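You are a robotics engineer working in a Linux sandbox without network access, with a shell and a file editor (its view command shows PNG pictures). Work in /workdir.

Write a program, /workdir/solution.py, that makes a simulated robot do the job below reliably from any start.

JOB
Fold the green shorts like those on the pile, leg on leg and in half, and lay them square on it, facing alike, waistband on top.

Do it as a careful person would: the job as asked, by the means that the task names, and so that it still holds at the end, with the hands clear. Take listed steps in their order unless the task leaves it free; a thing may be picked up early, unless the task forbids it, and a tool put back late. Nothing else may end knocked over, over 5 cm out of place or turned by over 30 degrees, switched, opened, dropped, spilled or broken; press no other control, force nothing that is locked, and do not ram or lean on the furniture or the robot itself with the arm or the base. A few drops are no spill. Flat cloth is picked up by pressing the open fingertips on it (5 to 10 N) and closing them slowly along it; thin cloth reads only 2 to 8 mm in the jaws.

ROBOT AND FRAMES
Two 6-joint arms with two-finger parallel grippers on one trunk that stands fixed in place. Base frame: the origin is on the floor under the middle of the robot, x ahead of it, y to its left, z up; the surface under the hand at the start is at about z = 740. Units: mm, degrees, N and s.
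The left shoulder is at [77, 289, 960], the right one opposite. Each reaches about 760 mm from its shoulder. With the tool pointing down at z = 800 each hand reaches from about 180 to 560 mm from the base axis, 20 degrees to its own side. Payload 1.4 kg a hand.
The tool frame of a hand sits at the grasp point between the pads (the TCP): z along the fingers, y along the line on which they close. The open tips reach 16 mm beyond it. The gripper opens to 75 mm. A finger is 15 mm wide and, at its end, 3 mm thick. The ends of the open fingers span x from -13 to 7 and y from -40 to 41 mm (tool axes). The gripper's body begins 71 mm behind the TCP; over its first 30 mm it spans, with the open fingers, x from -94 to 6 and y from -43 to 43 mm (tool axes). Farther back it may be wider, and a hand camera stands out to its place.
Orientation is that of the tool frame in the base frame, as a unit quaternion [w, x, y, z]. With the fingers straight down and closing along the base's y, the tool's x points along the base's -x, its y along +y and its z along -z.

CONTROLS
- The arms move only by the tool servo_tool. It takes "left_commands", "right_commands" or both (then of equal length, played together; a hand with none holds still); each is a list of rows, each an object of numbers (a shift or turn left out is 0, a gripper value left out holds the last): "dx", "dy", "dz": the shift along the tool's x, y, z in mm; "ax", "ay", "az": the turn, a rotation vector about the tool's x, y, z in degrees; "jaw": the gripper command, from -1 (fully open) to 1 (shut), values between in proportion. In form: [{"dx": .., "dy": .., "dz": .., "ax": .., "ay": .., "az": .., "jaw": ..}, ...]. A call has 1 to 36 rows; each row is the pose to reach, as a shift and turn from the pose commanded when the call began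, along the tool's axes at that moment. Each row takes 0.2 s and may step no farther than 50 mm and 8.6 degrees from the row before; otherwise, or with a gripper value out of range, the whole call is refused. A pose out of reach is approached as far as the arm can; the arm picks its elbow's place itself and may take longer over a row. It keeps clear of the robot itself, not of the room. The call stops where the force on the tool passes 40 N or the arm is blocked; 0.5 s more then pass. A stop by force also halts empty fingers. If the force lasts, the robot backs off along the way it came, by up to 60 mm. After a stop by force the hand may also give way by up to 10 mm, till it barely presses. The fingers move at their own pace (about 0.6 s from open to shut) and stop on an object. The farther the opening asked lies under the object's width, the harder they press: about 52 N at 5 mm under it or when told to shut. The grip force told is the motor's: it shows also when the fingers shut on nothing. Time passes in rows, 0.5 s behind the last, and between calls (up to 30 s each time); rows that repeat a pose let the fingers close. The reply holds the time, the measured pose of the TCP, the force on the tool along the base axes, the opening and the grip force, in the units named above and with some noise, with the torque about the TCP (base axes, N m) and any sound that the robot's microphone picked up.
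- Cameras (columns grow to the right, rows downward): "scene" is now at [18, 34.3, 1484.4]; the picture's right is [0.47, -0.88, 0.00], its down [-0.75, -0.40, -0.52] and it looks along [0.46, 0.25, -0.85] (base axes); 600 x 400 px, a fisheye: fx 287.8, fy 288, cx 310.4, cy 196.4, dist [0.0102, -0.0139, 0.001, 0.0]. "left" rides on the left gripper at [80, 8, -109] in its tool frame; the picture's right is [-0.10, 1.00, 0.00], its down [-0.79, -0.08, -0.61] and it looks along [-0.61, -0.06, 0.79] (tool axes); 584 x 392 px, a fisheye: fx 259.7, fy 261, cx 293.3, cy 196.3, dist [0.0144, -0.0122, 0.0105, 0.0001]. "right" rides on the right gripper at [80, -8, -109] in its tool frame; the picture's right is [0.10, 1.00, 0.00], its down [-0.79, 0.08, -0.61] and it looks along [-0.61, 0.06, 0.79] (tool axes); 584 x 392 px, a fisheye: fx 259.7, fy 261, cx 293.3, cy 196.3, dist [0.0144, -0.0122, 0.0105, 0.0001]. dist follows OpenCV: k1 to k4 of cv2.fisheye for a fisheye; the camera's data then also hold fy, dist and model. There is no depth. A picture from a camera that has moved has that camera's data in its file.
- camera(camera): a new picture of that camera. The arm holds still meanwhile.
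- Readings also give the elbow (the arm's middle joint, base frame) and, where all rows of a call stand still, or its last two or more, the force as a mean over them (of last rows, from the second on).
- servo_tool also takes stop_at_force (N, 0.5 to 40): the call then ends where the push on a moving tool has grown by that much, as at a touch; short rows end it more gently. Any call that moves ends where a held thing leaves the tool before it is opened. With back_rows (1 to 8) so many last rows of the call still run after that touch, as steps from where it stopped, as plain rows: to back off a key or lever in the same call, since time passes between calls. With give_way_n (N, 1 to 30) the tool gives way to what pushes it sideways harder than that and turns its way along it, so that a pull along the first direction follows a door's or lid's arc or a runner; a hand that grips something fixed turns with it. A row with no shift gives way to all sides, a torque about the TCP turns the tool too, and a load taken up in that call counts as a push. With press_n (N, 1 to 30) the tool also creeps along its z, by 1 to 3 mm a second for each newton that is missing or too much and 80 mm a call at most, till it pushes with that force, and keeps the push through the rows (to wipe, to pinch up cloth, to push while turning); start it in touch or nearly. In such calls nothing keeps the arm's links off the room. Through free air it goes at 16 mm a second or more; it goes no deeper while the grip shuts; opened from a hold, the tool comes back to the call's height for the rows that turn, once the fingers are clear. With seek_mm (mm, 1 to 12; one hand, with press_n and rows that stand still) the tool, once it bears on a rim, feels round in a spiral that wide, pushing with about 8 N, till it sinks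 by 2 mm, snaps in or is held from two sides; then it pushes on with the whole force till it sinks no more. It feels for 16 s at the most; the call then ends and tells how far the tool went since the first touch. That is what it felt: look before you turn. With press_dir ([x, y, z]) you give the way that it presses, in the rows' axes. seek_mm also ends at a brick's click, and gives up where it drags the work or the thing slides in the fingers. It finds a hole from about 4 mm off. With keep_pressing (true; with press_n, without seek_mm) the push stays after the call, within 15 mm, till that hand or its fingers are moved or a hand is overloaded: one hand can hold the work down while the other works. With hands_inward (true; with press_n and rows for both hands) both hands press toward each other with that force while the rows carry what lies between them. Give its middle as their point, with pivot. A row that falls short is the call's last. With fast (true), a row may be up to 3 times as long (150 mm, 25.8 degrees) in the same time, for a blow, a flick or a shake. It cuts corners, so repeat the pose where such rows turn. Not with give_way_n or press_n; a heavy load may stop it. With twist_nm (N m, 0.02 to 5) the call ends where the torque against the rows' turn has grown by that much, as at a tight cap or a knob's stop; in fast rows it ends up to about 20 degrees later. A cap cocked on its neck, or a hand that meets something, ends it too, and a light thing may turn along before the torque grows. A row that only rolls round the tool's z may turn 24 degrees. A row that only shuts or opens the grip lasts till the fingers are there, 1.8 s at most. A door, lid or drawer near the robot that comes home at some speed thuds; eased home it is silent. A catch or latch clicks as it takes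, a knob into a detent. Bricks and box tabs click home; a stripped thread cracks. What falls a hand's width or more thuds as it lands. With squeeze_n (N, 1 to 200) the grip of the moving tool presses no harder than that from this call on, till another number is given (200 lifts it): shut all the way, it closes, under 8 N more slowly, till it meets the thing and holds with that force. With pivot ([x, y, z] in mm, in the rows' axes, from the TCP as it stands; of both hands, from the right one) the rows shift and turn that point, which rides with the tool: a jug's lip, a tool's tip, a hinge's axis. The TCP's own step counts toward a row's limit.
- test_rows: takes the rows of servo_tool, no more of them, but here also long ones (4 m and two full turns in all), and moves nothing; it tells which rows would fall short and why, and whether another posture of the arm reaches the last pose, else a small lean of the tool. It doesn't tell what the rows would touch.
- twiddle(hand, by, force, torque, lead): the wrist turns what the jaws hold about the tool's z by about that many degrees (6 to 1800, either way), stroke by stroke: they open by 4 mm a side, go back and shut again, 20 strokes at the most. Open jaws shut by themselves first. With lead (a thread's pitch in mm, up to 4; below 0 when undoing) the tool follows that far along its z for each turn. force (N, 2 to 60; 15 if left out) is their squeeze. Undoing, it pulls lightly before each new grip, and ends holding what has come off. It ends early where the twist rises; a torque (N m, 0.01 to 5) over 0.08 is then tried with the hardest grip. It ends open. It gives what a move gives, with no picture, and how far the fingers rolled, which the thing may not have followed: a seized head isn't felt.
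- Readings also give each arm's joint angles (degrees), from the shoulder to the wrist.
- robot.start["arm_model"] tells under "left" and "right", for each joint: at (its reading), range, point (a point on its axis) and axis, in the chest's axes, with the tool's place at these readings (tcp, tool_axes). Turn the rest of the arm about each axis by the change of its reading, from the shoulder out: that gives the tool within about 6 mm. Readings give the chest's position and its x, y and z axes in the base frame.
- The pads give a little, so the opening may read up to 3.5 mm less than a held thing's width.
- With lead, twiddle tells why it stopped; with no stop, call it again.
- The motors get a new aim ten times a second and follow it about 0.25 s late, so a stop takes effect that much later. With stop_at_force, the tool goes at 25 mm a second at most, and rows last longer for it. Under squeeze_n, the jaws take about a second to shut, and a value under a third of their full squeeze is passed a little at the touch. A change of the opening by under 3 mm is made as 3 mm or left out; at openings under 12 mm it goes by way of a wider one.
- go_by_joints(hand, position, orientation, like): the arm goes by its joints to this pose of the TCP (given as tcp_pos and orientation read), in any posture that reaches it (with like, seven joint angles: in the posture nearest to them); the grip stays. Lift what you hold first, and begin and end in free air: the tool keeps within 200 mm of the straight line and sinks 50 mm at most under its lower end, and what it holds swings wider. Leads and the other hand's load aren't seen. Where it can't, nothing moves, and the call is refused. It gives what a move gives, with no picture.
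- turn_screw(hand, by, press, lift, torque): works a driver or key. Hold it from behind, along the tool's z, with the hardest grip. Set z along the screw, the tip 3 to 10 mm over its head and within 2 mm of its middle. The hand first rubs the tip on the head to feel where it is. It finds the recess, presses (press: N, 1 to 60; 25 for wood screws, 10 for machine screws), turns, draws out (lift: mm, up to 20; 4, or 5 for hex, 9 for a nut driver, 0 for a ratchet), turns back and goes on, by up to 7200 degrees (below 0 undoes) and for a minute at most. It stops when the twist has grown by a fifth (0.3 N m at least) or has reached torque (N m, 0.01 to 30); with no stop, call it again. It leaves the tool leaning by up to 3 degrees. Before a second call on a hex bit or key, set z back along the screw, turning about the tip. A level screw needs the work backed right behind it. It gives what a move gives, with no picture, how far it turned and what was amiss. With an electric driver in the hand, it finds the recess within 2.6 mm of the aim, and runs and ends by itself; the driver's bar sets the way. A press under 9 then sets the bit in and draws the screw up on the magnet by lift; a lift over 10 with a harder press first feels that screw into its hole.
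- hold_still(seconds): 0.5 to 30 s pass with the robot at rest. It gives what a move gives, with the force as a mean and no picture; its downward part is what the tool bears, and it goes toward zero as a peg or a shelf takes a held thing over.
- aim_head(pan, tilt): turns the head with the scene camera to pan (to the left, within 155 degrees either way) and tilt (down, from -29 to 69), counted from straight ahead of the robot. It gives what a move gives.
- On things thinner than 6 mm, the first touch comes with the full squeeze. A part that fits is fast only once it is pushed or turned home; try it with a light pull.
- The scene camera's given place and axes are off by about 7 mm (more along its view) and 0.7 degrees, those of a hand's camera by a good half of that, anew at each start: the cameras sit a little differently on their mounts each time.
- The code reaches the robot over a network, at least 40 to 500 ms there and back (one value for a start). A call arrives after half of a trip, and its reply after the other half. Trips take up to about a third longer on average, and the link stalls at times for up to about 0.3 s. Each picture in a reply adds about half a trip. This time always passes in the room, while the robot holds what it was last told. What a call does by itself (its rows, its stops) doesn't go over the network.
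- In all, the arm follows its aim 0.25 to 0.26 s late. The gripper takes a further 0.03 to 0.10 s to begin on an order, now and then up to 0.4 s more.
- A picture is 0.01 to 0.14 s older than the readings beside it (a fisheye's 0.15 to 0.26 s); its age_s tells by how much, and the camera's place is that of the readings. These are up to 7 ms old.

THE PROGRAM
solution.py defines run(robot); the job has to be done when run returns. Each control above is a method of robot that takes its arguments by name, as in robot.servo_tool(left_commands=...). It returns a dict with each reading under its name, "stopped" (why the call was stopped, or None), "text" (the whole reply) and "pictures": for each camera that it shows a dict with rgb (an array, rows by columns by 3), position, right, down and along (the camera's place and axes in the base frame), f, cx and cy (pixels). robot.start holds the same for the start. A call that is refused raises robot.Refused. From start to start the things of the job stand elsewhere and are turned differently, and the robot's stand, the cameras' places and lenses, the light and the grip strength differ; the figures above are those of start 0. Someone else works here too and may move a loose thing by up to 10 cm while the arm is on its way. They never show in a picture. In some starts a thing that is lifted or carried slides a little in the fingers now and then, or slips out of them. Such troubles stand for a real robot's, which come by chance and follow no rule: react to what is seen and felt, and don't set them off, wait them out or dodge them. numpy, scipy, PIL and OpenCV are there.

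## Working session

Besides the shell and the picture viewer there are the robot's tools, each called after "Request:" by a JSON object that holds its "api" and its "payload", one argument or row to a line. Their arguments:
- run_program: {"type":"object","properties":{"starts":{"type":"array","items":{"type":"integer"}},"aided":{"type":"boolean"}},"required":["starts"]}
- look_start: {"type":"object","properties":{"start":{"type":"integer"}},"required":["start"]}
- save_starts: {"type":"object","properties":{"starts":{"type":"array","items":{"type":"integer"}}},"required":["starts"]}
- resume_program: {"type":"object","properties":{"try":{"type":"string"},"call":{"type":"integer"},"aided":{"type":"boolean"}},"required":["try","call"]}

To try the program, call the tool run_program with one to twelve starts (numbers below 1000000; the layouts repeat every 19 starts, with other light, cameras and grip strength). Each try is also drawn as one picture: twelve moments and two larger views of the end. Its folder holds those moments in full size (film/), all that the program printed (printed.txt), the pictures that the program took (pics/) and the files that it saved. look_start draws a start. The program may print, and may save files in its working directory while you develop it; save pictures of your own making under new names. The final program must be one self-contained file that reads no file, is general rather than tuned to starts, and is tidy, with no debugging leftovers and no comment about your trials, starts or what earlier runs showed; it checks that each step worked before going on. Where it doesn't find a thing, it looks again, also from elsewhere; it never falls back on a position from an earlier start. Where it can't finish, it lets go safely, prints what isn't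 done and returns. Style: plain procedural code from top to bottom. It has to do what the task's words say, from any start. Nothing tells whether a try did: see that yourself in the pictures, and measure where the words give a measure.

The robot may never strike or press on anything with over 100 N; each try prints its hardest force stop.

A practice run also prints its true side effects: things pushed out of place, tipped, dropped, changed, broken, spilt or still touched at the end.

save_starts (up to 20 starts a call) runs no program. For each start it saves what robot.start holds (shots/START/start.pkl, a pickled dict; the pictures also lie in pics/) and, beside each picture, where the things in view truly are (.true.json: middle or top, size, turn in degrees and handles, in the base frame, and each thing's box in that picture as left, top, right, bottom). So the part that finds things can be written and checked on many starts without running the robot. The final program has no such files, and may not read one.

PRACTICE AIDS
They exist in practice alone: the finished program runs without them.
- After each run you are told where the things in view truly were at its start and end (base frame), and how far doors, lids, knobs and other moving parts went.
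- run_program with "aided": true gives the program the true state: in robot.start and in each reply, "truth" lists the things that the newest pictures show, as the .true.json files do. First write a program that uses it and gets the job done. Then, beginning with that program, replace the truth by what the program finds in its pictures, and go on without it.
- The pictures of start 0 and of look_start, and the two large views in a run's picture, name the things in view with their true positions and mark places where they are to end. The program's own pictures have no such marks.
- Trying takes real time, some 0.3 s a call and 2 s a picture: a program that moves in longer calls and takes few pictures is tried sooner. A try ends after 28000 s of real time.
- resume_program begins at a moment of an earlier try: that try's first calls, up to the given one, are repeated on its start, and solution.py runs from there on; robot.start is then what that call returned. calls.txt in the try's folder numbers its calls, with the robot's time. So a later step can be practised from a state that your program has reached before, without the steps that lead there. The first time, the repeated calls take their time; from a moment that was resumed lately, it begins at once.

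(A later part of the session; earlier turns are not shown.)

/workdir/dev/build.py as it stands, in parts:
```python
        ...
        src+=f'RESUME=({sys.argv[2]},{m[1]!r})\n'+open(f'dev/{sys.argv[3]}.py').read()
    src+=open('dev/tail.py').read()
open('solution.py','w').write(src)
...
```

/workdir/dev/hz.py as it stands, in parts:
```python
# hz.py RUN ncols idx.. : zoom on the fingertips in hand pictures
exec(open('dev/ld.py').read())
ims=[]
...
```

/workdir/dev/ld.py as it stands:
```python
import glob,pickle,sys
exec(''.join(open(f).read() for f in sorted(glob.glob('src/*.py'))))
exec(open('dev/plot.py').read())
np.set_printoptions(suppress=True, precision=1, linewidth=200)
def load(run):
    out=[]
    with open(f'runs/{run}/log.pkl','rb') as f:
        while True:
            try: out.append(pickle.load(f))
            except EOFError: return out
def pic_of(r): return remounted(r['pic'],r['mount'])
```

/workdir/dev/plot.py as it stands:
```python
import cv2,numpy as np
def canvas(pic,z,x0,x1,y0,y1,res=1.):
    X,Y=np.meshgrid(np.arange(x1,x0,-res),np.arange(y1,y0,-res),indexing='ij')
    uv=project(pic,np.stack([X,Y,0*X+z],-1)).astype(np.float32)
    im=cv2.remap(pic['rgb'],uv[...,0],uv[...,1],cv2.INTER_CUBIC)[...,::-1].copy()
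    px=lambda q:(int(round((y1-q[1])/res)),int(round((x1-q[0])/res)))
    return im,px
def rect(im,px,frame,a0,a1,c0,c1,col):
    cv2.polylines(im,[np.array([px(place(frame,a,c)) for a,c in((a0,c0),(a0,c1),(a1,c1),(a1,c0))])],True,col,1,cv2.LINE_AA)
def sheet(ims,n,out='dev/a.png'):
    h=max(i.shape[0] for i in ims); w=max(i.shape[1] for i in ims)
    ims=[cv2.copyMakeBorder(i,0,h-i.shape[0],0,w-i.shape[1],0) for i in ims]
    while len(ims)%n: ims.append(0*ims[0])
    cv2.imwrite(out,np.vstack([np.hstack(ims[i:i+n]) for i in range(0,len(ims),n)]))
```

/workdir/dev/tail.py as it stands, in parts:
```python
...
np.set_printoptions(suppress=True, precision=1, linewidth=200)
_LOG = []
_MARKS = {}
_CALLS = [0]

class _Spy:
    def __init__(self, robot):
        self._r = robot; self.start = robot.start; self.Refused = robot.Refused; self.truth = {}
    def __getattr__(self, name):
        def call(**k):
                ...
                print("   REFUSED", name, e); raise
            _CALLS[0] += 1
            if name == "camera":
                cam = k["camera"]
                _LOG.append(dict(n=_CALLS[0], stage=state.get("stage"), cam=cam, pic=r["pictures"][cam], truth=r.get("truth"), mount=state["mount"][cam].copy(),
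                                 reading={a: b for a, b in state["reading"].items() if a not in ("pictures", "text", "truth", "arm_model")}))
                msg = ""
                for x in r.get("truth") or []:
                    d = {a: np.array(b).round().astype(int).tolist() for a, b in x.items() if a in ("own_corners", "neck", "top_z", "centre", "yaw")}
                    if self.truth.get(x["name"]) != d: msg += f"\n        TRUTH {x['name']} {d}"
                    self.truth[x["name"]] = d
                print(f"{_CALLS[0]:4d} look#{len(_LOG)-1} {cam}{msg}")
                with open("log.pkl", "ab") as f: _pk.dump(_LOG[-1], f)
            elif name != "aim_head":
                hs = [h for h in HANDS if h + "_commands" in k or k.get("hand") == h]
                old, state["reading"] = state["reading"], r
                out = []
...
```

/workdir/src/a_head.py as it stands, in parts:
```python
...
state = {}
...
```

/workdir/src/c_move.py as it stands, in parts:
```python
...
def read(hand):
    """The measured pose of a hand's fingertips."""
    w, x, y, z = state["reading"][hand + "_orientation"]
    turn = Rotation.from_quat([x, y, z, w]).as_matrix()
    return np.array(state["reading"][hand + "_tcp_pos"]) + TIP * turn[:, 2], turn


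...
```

```bash
cd /workdir && python3 - <<'EOF'
p='dev/tail.py'; s=open(p).read()
s=s.replace("_LOG = []\n","""_LOG = []
_print = print
def print(*a):
    with open("log.txt", "a") as f: _print(*a, file=f)
    if str(a[0]).startswith(("Not done", "Done", "!")): _print(*a)
""")
open(p,'w').write(s)
EOF
cat > dev/last.py <<'EOF'
# last.py RUNPREFIX stage ncols x0 x1 y0 y1 [which]: one head picture of every start of a run
exec(open('dev/ld.py').read())
ims=[]; n=int(sys.argv[3]); box=list(map(float,sys.argv[4:8])); k=int(sys.argv[8]) if len(sys.argv)>8 else -1
for pre in sys.argv[1].split(','):
  for d in sorted(glob.glob(f'runs/{pre}*')):
    L=[r for r in load(d[5:]) if r['cam']=='scene' and (sys.argv[2]=='-' or r['stage']==sys.argv[2])]
    if not L: continue
    r=L[k]; im,px=canvas(pic_of(r),750,*box,(box[3]-box[2])/(1900//n))
    im=np.clip(im*(215/np.percentile(im,90)),0,255).astype(np.uint8)
    for t in r['truth'] or []:
        if 'own_corners' in t:
            for c,col in zip([*t['own_corners'],t['neck']],[(255,0,0),(0,0,255),(0,0,255),(255,0,0),(0,255,255)]): cv2.circle(im,px(c),3,col,1,cv2.LINE_AA)
    cv2.putText(im,d[5:],(4,14),0,0.5,(0,0,255),1); ims.append(im)
sheet(ims,n)
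EOF
python3 dev/last.py 042 - 3 170 760 -120 420; for s in 0 1 8 13 2 5; do echo "== $s"; grep -E "slit_near|open_shorts|w=[2-6]\.. g=" runs/042_start$s/printed.txt | cut -c1-150 | sed '/L \[/,$d'; done
```

```text
== 0
      open_shorts {'frame': [[706.8, 1.9, 746.0], -4.3], 'length': 484.5, 'width': 631.6, 'gap': 58.1, 'hem': [275.0, 26.2, 740.0], 'waist': [652.0, 6
      open_shorts {'frame': [[709.2, 67.7, 746.0], -3.4], 'length': 479.5, 'width': 627.1, 'gap': 57.9, 'hem': [282.0, 85.3, 740.0], 'waist': [654.3, 
      slit_near [-7.7, 10.8, 57.7]
      slit_near [-3.5, 9.6, 59.3]
      slit_near [-5.0, 1.6, 57.2]
      slit_near [-3.3, 3.1, 6.1]
      slit_near [-1.4, -2.3, 6.1]
  38 servo t=60.6 [22s] R [281  96 746] [-3  0  4] F=[ 1  1 11] M=0.02 w=3.4 g=52  
  39 servo t=61.8 [10s] R [283  98 748] [-4  0  4] F=[0 1 0] M=0.08 w=3.4 g=53  
  40 servo t=64.0 [17s] R [260  97 775] [ -4 -14  34] F=[1 1 0] M=0.13 w=3.4 g=52  
== 1
      open_shorts {'frame': [[766.6, -48.8, 746.0], 3.3], 'length': 479.3, 'width': 628.5, 'gap': 57.8, 'hem': [340.0, -74.8, 740.0], 'waist': [711.7,
      open_shorts {'frame': [[756.2, 67.6, 746.0], 1.5], 'length': 476.6, 'width': 627.4, 'gap': 58.7, 'hem': [332.0, 46.9, 740.0], 'waist': [701.3, 6
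      slit_near [0.9, 12.1, 58.9]
      slit_near [6.8, 11.2, 61.3]
      slit_near [-7.9, 0.1, 58.1]
      slit_near [-3.9, 0.2, 2.9]
  34 servo t=48.4 [21s] R [329  57 743] [2 0 3] F=[ 0  0 10] M=0.01 w=3.7 g=40  
  35 servo t=49.4 [9s] R [329  57 745] [ 2 -1  3] F=[-2 -1  2] M=0.00 w=3.7 g=40  
  36 servo t=51.4 [15s] R [257  54 776] [  1 -12  37] F=[ 2  0 -1] M=0.11 w=3.7 g=39  
== 8
      open_shorts {'frame': [[778.1, 122.5, 746.0], -3.1], 'length': 486.3, 'width': 631.4, 'gap': 57.2, 'hem': [344.2, 140.9, 740.0], 'waist': [723.2
      slit_near [0.9, 23.3, 61.6]
      slit_near [4.6, 19.8, 62.8]
      slit_near [2.8, 0.4, 59.5]
      slit_near [4.2, -0.2, 4.3]
  28 servo t=44.8 [17s] R [261 164 774] [ -4 -14  34] F=[3 2 0] M=0.13 w=6.8 g=44  
== 13
      open_shorts {'frame': [[697.8, 148.2, 746.0], 2.0], 'length': 482.8, 'width': 630.2, 'gap': 58.9, 'hem': [267.4, 128.1, 740.0], 'waist': [642.8,
      slit_near [6.8, 0.2, 60.0]
      slit_near [3.5, 5.0, 58.5]
      slit_near [4.2, -1.0, 57.8]
      slit_near [7.2, 1.9, 4.5]
  29 servo t=37.2 [25s] R [265 131 745] [ 2 -8  0] F=[0 1 9] M=0.05 w=3.4 g=60  
  30 servo t=38.3 [8s] R [264 131 746] [ 2 -8  0] F=[ 0 -2  4] M=0.06 w=3.4 g=60  
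  31 servo t=40.2 [13s] R [258 128 773] [  2 -12  36] F=[ 3  2 -2] M=0.09 w=3.4 g=60  
== 2
      open_shorts {'frame': [[697.0, 54.1, 746.0], 8.5], 'length': 482.5, 'width': 629.1, 'gap': 58.3, 'hem': [272.1, -15.0, 740.0], 'waist': [642.6, 
      slit_near [4.9, 11.5, 59.3]
      slit_near [2.7, 8.9, 58.5]
      slit_near [1.8, 2.0, 57.8]
      slit_near [3.3, -1.2, 4.5]
  21 servo t=31.2 [68s] R [272  -4 744] [ 8 -4  2] F=[ 0  0 11] M=0.05 w=3.5 g=56  
  22 servo t=32.1 [14s] R [270  -3 745] [ 9 -5  2] F=[ 0 -1  2] M=-0.00 w=3.5 g=55  
  23 servo t=34.2 [21s] R [260  -5 779] [ 8 -7 36] F=[0 0 0] M=0.13 w=3.5 g=56  
== 5
      open_shorts {'frame': [[678.5, 63.3, 746.0], 4.1], 'length': 484.9, 'width': 629.6, 'gap': 57.4, 'hem': [247.2, 25.6, 740.0], 'waist': [623.6, 5
      slit_near [-6.4, 8.4, 58.1]
      slit_near [-8.0, 4.5, 56.7]
      slit_near [-4.2, -1.7, 3.4]
  17 servo t=25.2 [76s] R [244  31 744] [  4 -13   2] F=[ 1  0 11] M=0.00 w=3.6 g=42  
  18 servo t=26.0 [14s] R [241  32 747] [  4 -14   3] F=[1 0 2] M=-0.00 w=3.6 g=42  
  19 servo t=27.9 [20s] R [241  31 777] [  4 -17  36] F=[2 0 0] M=0.14 w=3.6 g=43  
```

View /workdir/dev/a.png

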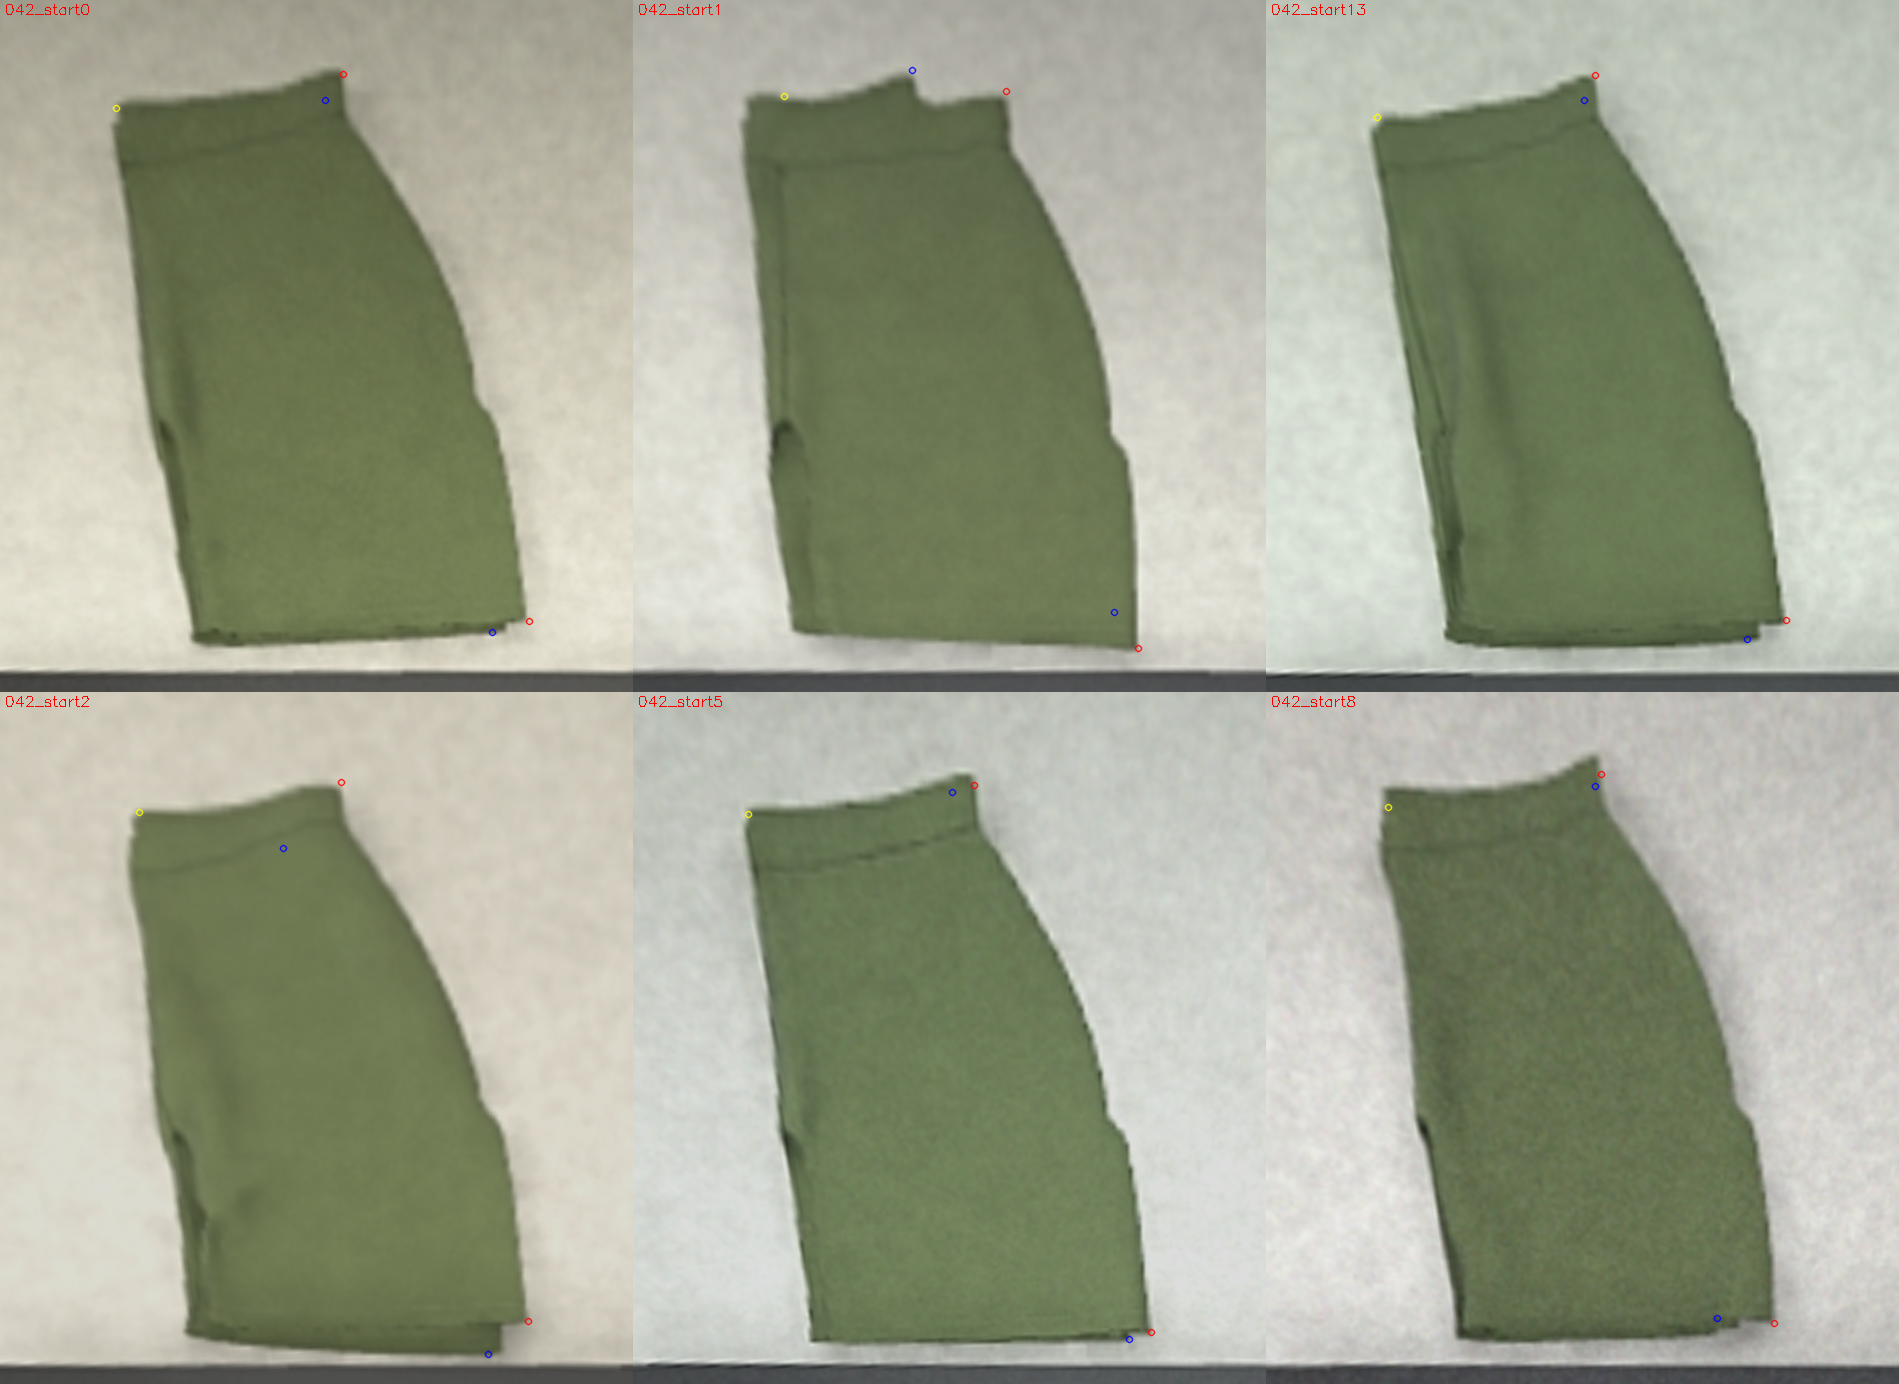

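```bash
cd /workdir && cat > dev/t.py <<'EOF'
exec(open('dev/ld.py').read())
ims=[]
for s,idx in ((1,(9,10)),(2,(9,10)),(0,(10,)),(13,(8,)),(8,(8,)),(5,(7,))):
    L=load(f'042_start{s}')
    for i in idx:
        r=L[i]; state['reading']=r['reading']; tip=read('left')[0]
        im,px=canvas(pic_of(r),tip[2],tip[0]-170,tip[0]+90,tip[1]-235,tip[1]+235,0.74*470/470)
        im=(255*(im/255.)**0.7).astype(np.uint8)
        cv2.circle(im,px(tip),3,(0,0,255),1); cv2.putText(im,f'{s} #{i}',(4,14),0,0.5,(0,0,255),1); ims.append(im)
sheet(ims,3)
EOF
python3 dev/t.py
```

```text
(no output)
```

View /workdir/dev/a.png

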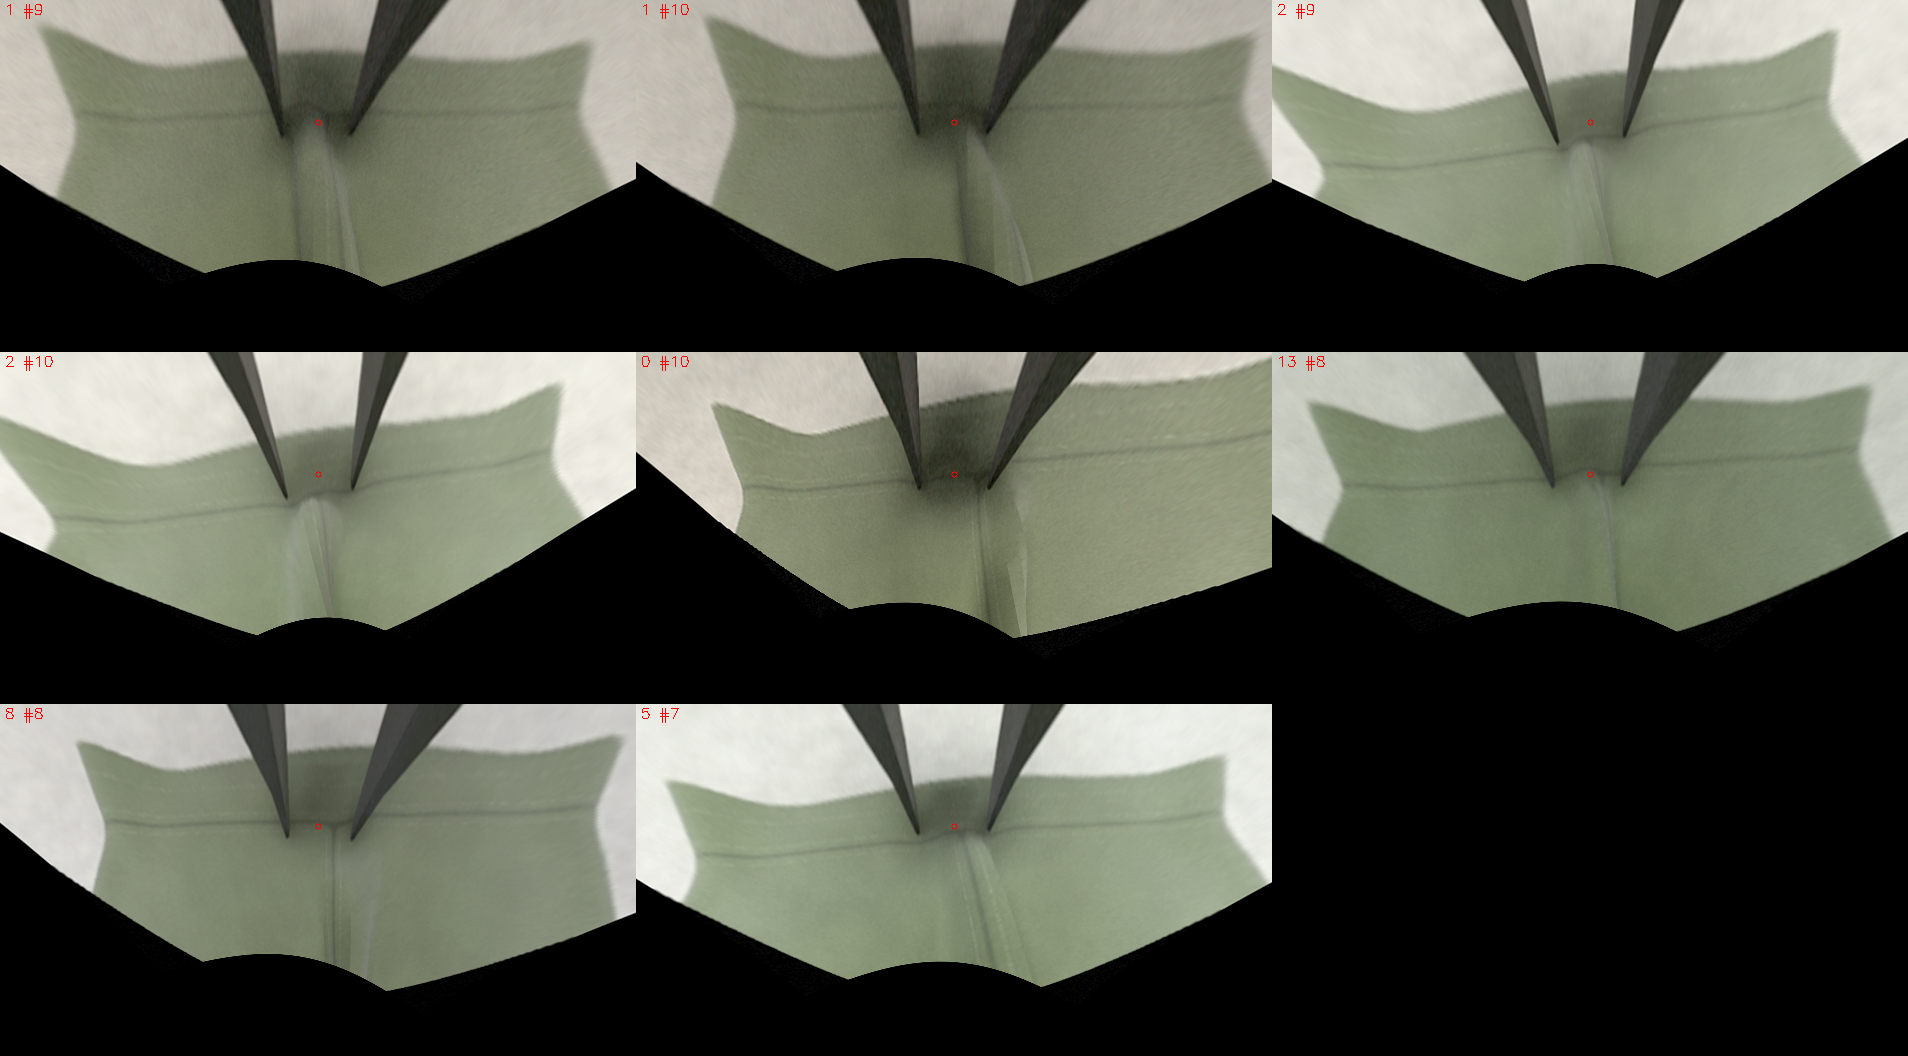

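```bash
cd /workdir && cat > dev/t.py <<'EOF'
exec(open('dev/ld.py').read())
ims=[[],[],[]]
for s in (0,1,2,5,8,13):
    L=load(f'042_start{s}'); idx=[i for i,r in enumerate(L) if r['cam']=='left']
    for k,i in enumerate((idx[0],idx[1],idx[-1])):
        r=L[i]; state['reading']=r['reading']; tip=read('left')[0]
        z=tip[2] if k else 748
        im,px=canvas(pic_of(r),z,tip[0]-90,tip[0]+60,tip[1]-55,tip[1]+55,0.35)
        g=im.mean(2); lo,hi=np.percentile(g[g>40],[8,90]); im=np.clip((im-lo*0.7)*(230/(hi-lo*0.7)),0,255).astype(np.uint8)
        cv2.circle(im,px(tip),3,(0,0,255),1); cv2.putText(im,f'{s} #{i}',(4,14),0,0.5,(0,0,255),1); ims[k].append(im)
sheet(sum(ims,[]),6)
EOF
python3 dev/t.py
```

```text
(no output)
```

View /workdir/dev/a.png

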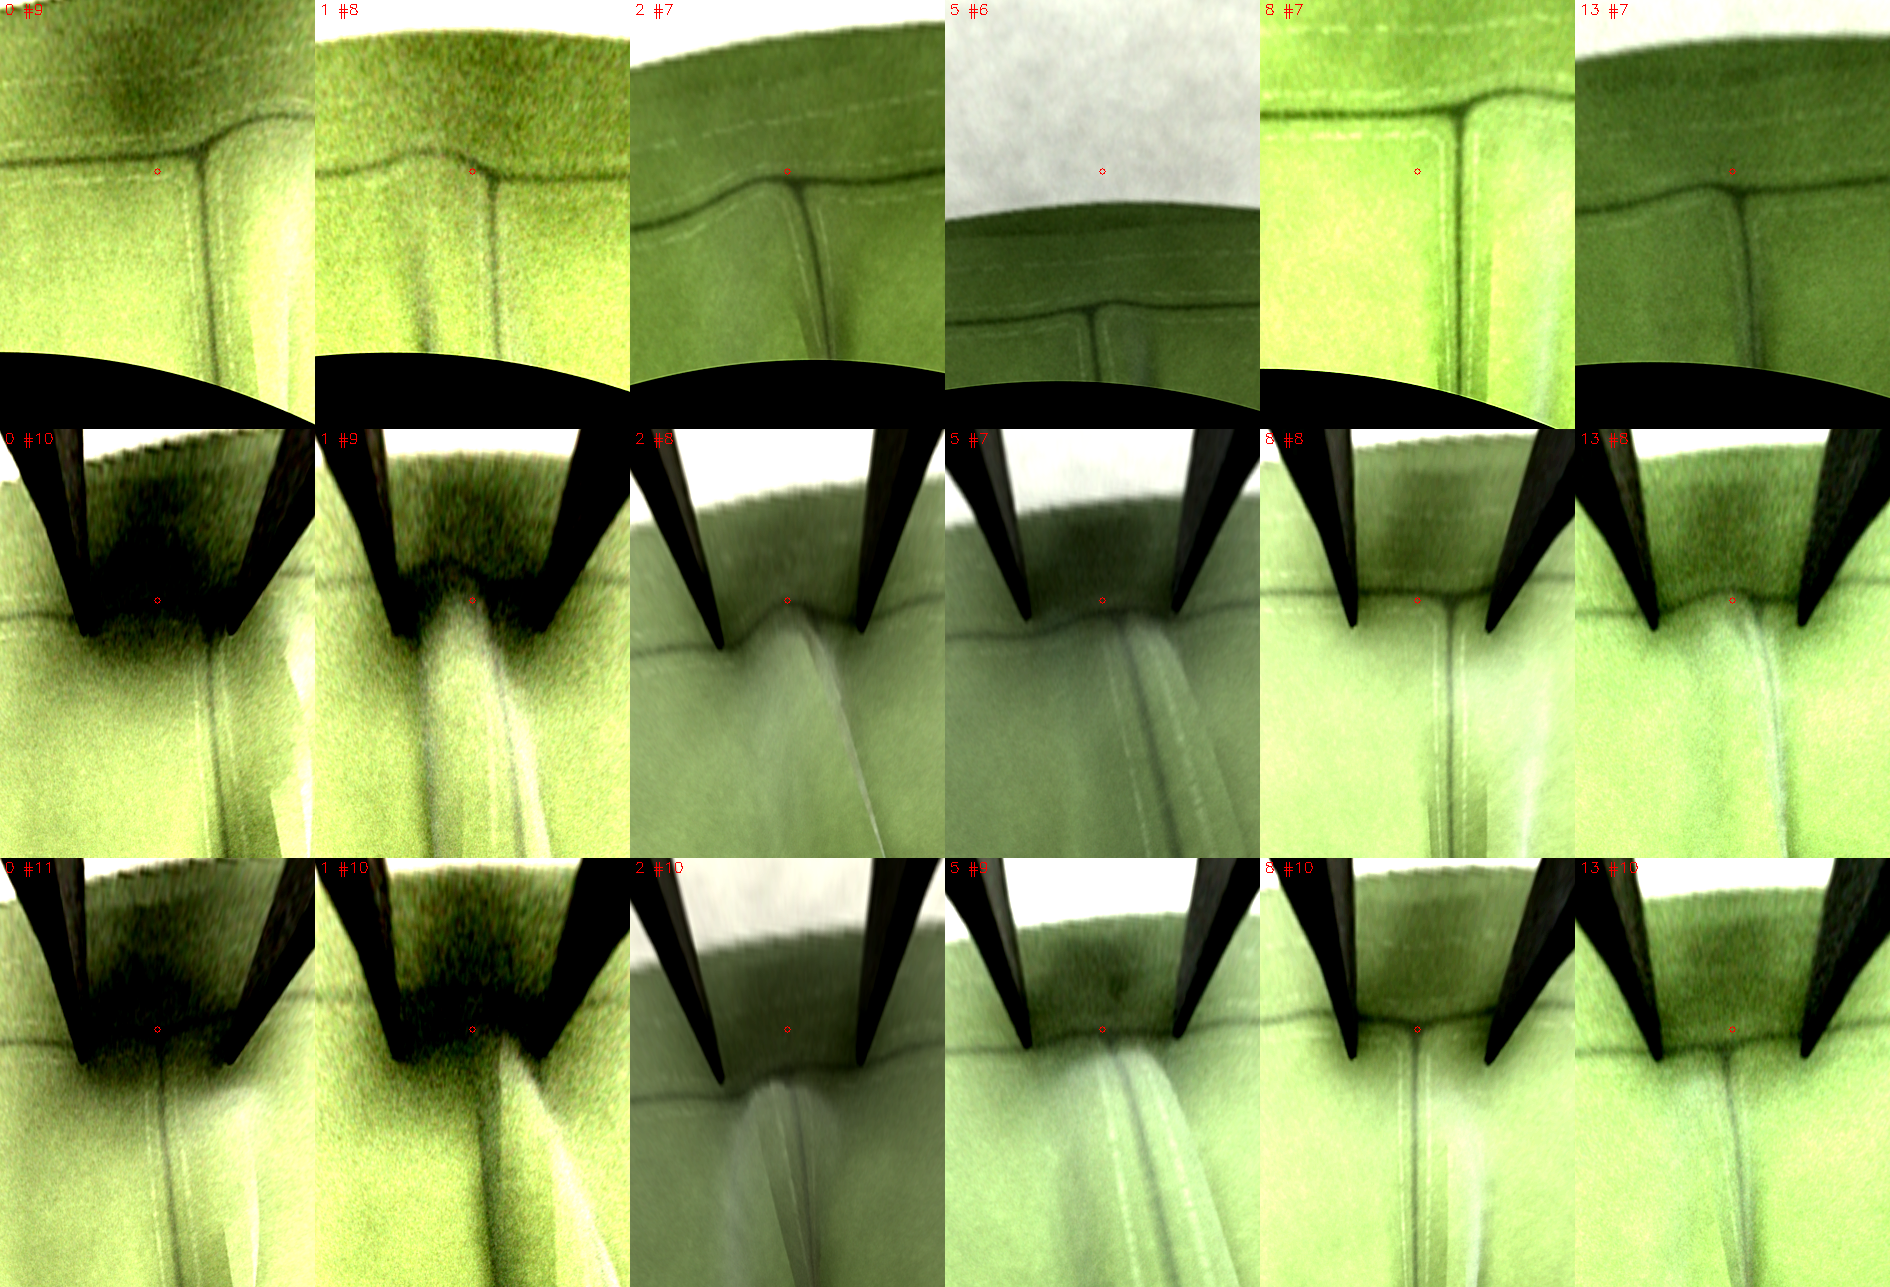

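```bash
cd /workdir && wc -l src/*.py && cat src/a_head.py src/b_see.py
```

```text
   52 src/a_head.py
  227 src/b_see.py
  188 src/c_move.py
  297 src/d_steps.py
  764 total
"""Folds the green shorts leg on leg and in half, and lays them square on the pile.

Lengths are in mm and angles in degrees, in the base frame. A garment's own frame has
"along" toward its waistband and "across" to the left of that.
"""
import cv2
import numpy as np
from scipy.ndimage import gaussian_filter1d, map_coordinates
from scipy.optimize import least_squares
from scipy.spatial import cKDTree
from scipy.spatial.transform import Rotation

HANDS = ("left", "right")
UP = np.array([0., 0., 1.])
DOWN = np.diag([-1., 1., -1.])
TABLE = 740.
PIECE = 16.                                     # thickness of a folded garment
TIP = 16.                                       # from the grasp point to the fingertips
PLATE = {"front": 154., "back": -70., "side": 401., "top": 900.}   # the robot's own base plate
FOOT = {"left": np.array([60., 300., 960.]), "right": np.array([60., -300., 960.])}
JOINT_RANGE = np.array([[-140, 165], [-80, 112], [36, 168], [-82, 82], [20, 160], [-112, 112]], float)
JOINT_STIFFNESS = np.array([80, 80, 80, 10, 10, 10]) * 1000.       # N mm per radian
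HEM_GRIP, WAIST_GRIP = 52., 55.                 # how far inside the hem and the waist the centre line is pinched
HEM_X = 255.                                    # the nearest place for the hand that holds the hems
TOW_DIAGONAL, TOW_ARM = -132., 220.             # a towed bundle trails its corner at this angle and distance

state = {}


class Failed(Exception):
    """A step that could not be done."""


def unit(heading):
    return np.array([np.cos(np.radians(heading)), np.sin(np.radians(heading)), 0.])


def heading_of(v):
    return np.degrees(np.arctan2(v[1], v[0]))


def place(frame, along, across, z=TABLE):
    """The point with these coordinates in a frame (origin, heading), at height z."""
    origin, heading = frame
    return np.append((origin + along * unit(heading) + across * unit(heading + 90))[:2], z)


def own(frame, points):
    """The coordinates (along, across) of points in a frame (origin, heading)."""
    origin, heading = frame
    return (points - origin) @ unit(heading), (points - origin) @ unit(heading + 90)


# ---------------------------------------------------------------- pictures

def project(pic, points):
    d = np.asarray(points, float) - pic["position"]
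    x, y = d @ pic["right"], d @ pic["down"]
    r = np.hypot(x, y) + 1e-9
    t = np.arctan2(r, d @ pic["along"])
    t = t * np.polyval([*pic["dist"][::-1], 1], t ** 2)
    return np.stack([pic["cx"] + pic["f"] * t * x / r, pic["cy"] + pic["fy"] * t * y / r], -1)


def rays(pic, pixels):
    a, b = (pixels[..., 0] - pic["cx"]) / pic["f"], (pixels[..., 1] - pic["cy"]) / pic["fy"]
    t = bent = np.hypot(a, b) + 1e-9
    for _ in range(6):
        t = bent / np.polyval([*pic["dist"][::-1], 1], t ** 2)
    local = np.stack([a * np.sin(t) / bent, b * np.sin(t) / bent, np.cos(t)], -1)
    return local @ np.array([pic["right"], pic["down"], pic["along"]])


def on_plane(pic, pixels, z):
    d = rays(pic, pixels)
    return pic["position"] + d * ((z - pic["position"][2]) / np.minimum(d[..., 2], -1e-3))[..., None]


def remounted(pic, error):
    """The picture with its camera shifted by error[:3] and turned by error[3:], in the camera's axes."""
    axes = np.array([pic["right"], pic["down"], pic["along"]]).T
    right, down, along = (axes @ Rotation.from_rotvec(error[3:], degrees=True).as_matrix()).T
    return dict(pic, position=pic["position"] + axes @ error[:3], right=right, down=down, along=along)


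def sample(image, pixels):
    return map_coordinates(np.asarray(image, np.float32), [pixels[..., 1], pixels[..., 0]], order=1, mode="nearest")


def steepest(image, lines):
    """On each line of pixels: where the image rises most, and by how much."""
    rise = gaussian_filter1d(sample(image, lines), 3, axis=1, order=1, mode="nearest")
    return lines[np.arange(len(lines)), rise.argmax(1)], 10 * rise.max(1)


def tints(pic):
    """Greenness, warmth and lightness of each pixel, against the picture's own white."""
    rgb = cv2.GaussianBlur(pic["rgb"].astype(np.float32), (0, 0), 0.8) + 4
    pale = np.where(rgb.max(2) < 250, rgb.min(2), 0)
    r, g, b = np.log(rgb / np.median(rgb[pale >= np.percentile(pale, 92)], axis=0)).transpose(2, 0, 1)
    return (g - r) + 0.63 * (g - b), (g - b) - 0.63 * (g - r), np.exp((r + g + b) / 3)


def blobs(mask, share):
    """The connected parts of a mask that have at least this share of the largest one's area."""
    mask = cv2.morphologyEx(mask.astype(np.uint8), cv2.MORPH_OPEN, np.ones((3, 3), np.uint8))
    _, labels, stats, _ = cv2.connectedComponentsWithStats(mask)
    areas = np.append(0, stats[1:, cv2.CC_STAT_AREA])
    return (areas >= max(share * areas.max(), 60))[labels]


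def green_mask(pic):
    green, _, light = tints(pic)
    mask = (green > 0.16) & (light > 0.2)
    if mask.any():
        mask &= light > 0.5 * np.median(light[mask])
    return blobs(mask, 0.1)


def rim(mask, image, least):
    """The pixels, to a fraction, where the masked thing ends with a rise of the image."""
    contours = cv2.findContours(mask.astype(np.uint8), cv2.RETR_LIST, cv2.CHAIN_APPROX_NONE)[0]
    if not contours:
        return np.zeros((0, 2))
    at = np.vstack(contours)[:, 0]
    outward = -np.stack(np.gradient(cv2.GaussianBlur(mask.astype(np.float32), (0, 0), 1.5))[::-1], -1)[at[:, 1], at[:, 0]]
    outward /= np.linalg.norm(outward, axis=1, keepdims=True) + 1e-9
    pixels, rise = steepest(image, at[:, None] + outward[:, None] * np.arange(-2.5, 4, 0.25)[:, None])
    return pixels[rise > least * np.percentile(rise, 75)]


def green_rim(pic):
    rgb = pic["rgb"].astype(np.float32)
    return rim(green_mask(pic), rgb[..., 0] + rgb[..., 2], 0.25)


def head_error(pic):
    """How the head camera sits on its mount, from the edges of the robot's base plate."""
    front, back, side, top = PLATE.values()
    edges = [((front, y), (1, 0)) for y in np.linspace(-390, 390, 40)]
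    for s in (-1, 1):
        edges += [((back, s * y), (-1, 0)) for y in np.linspace(250, 390, 10)]
        edges += [((x, s * side), (0, s)) for x in (*np.linspace(-60, 10, 8), 122, 128, 134, 140)]
    points, normals = np.array([(*p, top) for p, _ in edges]), np.array([(*n, 0) for _, n in edges])
    error = np.zeros(6)
    for span in (24, 6):
        lines = project(remounted(pic, error), points[:, None] + normals[:, None] * np.arange(-span, span, 0.4)[:, None])
        pixels, _ = steepest(pic["rgb"].mean(2), lines)
        error = least_squares(lambda e: np.append(((on_plane(remounted(pic, e), pixels, top) - points) * normals).sum(1) / 1.5,
                                                  e / [4, 4, 8, 0.45, 0.45, 0.45]), error, loss="soft_l1").x
    return error


def outer_line(values):
    """Where the outermost dense row of these coordinates lies, and how many of them it holds."""
    grid = np.percentile(values, 98) + np.arange(-16, 3, 0.5)
    weight = np.exp(-0.5 * ((values - grid[:, None]) / 2.5) ** 2).sum(1)
    return grid[weight.argmax()], weight.max()


def waist_corner(points, guess, span):
    """The frame of a folded garment's outline: at the corner between its waistband and its crease."""
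    fits = [(outer_line(points @ unit(h)), outer_line(points @ unit(h + 90)), h) for h in guess + np.arange(-span, span, 0.5)]
    (far, _), (left, _), heading = max(fits, key=lambda f: f[0][1] + f[1][1])
    return far * unit(heading) + left * unit(heading + 90), heading


def pile_mask(pic):
    """The pile's top piece: warm-coloured, and lying on the table to the right."""
    green, warm, light = tints(pic)
    x, y, _ = on_plane(pic, np.stack(np.meshgrid(*map(np.arange, green.shape[::-1])), -1), TABLE + 2 * PIECE).transpose(2, 0, 1)
    near = (x > 130) & (x < 720) & (y < -150) & (y > -1000)
    ground = np.median(warm[near & (abs(green) < 0.1) & (warm < 0.2) & (light > 0.5)])
    mask = blobs((warm > ground + 0.13) & (abs(green) < 0.13) & (light > 0.35), 0)
    count, labels = cv2.connectedComponents(mask.astype(np.uint8))
    return blobs((np.bincount(labels[near], minlength=count) > 0.95 * np.bincount(labels.ravel()))[labels] & mask, 0.1)


def box_of(points, guess, span):
    """The frame at the middle of a folded garment's outline, with its length and width."""
    def straightness(heading):
        return sum(outer_line(points @ unit(heading + side))[1] for side in (0, 90, 180))
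    heading = max(guess + np.arange(-span, span, 0.5), key=straightness)
    far, left, near = (outer_line(points @ unit(heading + side))[0] for side in (0, 90, 180))
    right = np.percentile(points @ unit(heading - 90), 99)
    return ((far - near) / 2 * unit(heading) + (left - right) / 2 * unit(heading + 90), heading), far + near, left + right


def leg_gap(points, frame, along):
    """The middle and width of the gap between the legs at this level; no width where none is seen."""
    a, c = own(frame, points)
    c = np.sort(c[(abs(a - along) < 15) & (abs(c) < 70)])
    if len(c) < 6:
        return 0., 0.
    split = (c[1] + c[-2]) / 2
    left, right = np.median(c[c >= split]), np.median(c[c <= split])
    return (left + right) / 2, left - right


def open_shorts(pic):
    """Shorts that lie open: their frame at the middle of the waist, length, width, and the gap between the legs."""
    points = on_plane(pic, green_rim(pic), TABLE + 6)
    if len(points) < 150:
        return None
    heading = 0.
    for _ in range(2):
        left, right = (points[np.argmax(points @ unit(heading + side))] for side in (40, -40))
        heading = heading_of(left - right) - 90
    frame = (left + right) / 2, heading
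    along, across = own(frame, points)
    length = -np.percentile(along[abs(across) < 130], 5)
    middle, gap = leg_gap(points, frame, HEM_GRIP - length)
    if not (350 < length < 650 and 280 < np.linalg.norm(left - right) < 520 and abs(heading) < 35):
        return None
    return {"frame": frame, "length": length, "width": np.ptp(across), "gap": gap,
            "hem": place(frame, HEM_GRIP - length, middle), "waist": place(frame, -WAIST_GRIP, 0)}


def slit_near(pic, frame):
    """From a frame's origin to the point between the legs where the hems are pinched: along, across, and the gap there."""
    points = on_plane(pic, green_rim(pic), frame[0][2])
    along, across = own(frame, points)
    hems = along[(abs(abs(across) - 70) < 28) & (abs(along + HEM_GRIP) < 45)]
    if len(hems) < 10:
        return None
    return np.median(hems) + HEM_GRIP, *leg_gap(points, frame, -8)


def seam_offset(pic, frame):
    """How far to the left of the frame's origin the dark centre seam runs, or None."""
    along, across = np.meshgrid(np.arange(-60., -12.), np.arange(-40, 40.1, 0.5), indexing="ij")
    grey = np.log(cv2.GaussianBlur(pic["rgb"].mean(2), (0, 0), 1.) + 4)
    best = (0., None)
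    for slant in np.arange(-0.3, 0.31, 0.03):
        points = frame[0] + along[..., None] * unit(frame[1]) + (across + slant * along)[..., None] * unit(frame[1] + 90)
        profile = sample(grey, project(pic, points)).mean(0)
        depth = np.minimum(profile[:-12], profile[12:]) - profile[6:-6]
        best = max(best, (depth.max(), across[0, 6 + depth.argmax()]), key=lambda b: b[0])
    return best[1] if best[0] > 0.025 else None


def hand_error(pic, pose):
    """How a hand's camera sits on its mount, from where it sees the tips of the open fingers."""
    tip, turn = pose
    light = tints(pic)[2]
    seen, expected = [], []
    for side in (-39.7, 39.7):
        x, y = np.meshgrid(np.arange(28, -25, -0.5), side + np.arange(-15, 15, 0.25), indexing="ij")
        pixels = project(pic, tip + np.stack([x, y, 0 * x], -1) @ turn.T)
        shade = sample(light, pixels)
        dark = shade < (np.percentile(shade, 3) + np.percentile(shade[:15], 20)) / 2
        row = min(np.argmax(dark.sum(1) >= 8) + 2, len(dark) - 1)
        if row < 5 or not 6 <= dark[row].sum() <= 40:
            return None
        seen.append(pixels[row][dark[row]].mean(0))
        expected.append(tip + turn @ [4.3, side, 0])
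    fit = least_squares(lambda e: np.append((project(remounted(pic, e), expected) - seen) / 0.8, e / [3, 3, 5, 0.3, 0.3, 0.3]), np.zeros(6))
    return fit.x if fit.cost < 12 else None


def tip_error(pic, tip, outline):
    """How far the fingertips truly lie from their reading: fits the hand's view of the cloth to the head's outline of it."""
    sights = rays(pic, green_rim(pic))
    sights = sights[sights[:, 2] < -0.4][::3]
    if len(sights) < 40:
        return None
    joined = np.linalg.norm(np.diff(outline, axis=0), axis=1) < 10
    edge = cKDTree(np.linspace(outline[:-1][joined], outline[1:][joined], 6, endpoint=False).reshape(-1, 3))

    def distances(error):
        turn = Rotation.from_rotvec(error[3:], degrees=True).as_matrix()
        eye, d = tip + error[:3] + turn @ (pic["position"] - tip), sights @ turn.T
        return edge.query(eye + d * ((outline[0, 2] - eye[2]) / d[:, 2])[:, None])[0] * sights[:, 2] ** 2

    error = np.zeros(6)
    for scale in (10, 4, 1.5):
        error = least_squares(lambda e: np.append(np.sqrt(np.log1p((distances(e) / scale) ** 2)) * 0.5, e / [10, 10, 5, 3, 3, 3]),
                              error, x_scale=[3, 3, 3, 1, 1, 1], max_nfev=25).x
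    return error if np.median(distances(error)) < 2.5 else None
```

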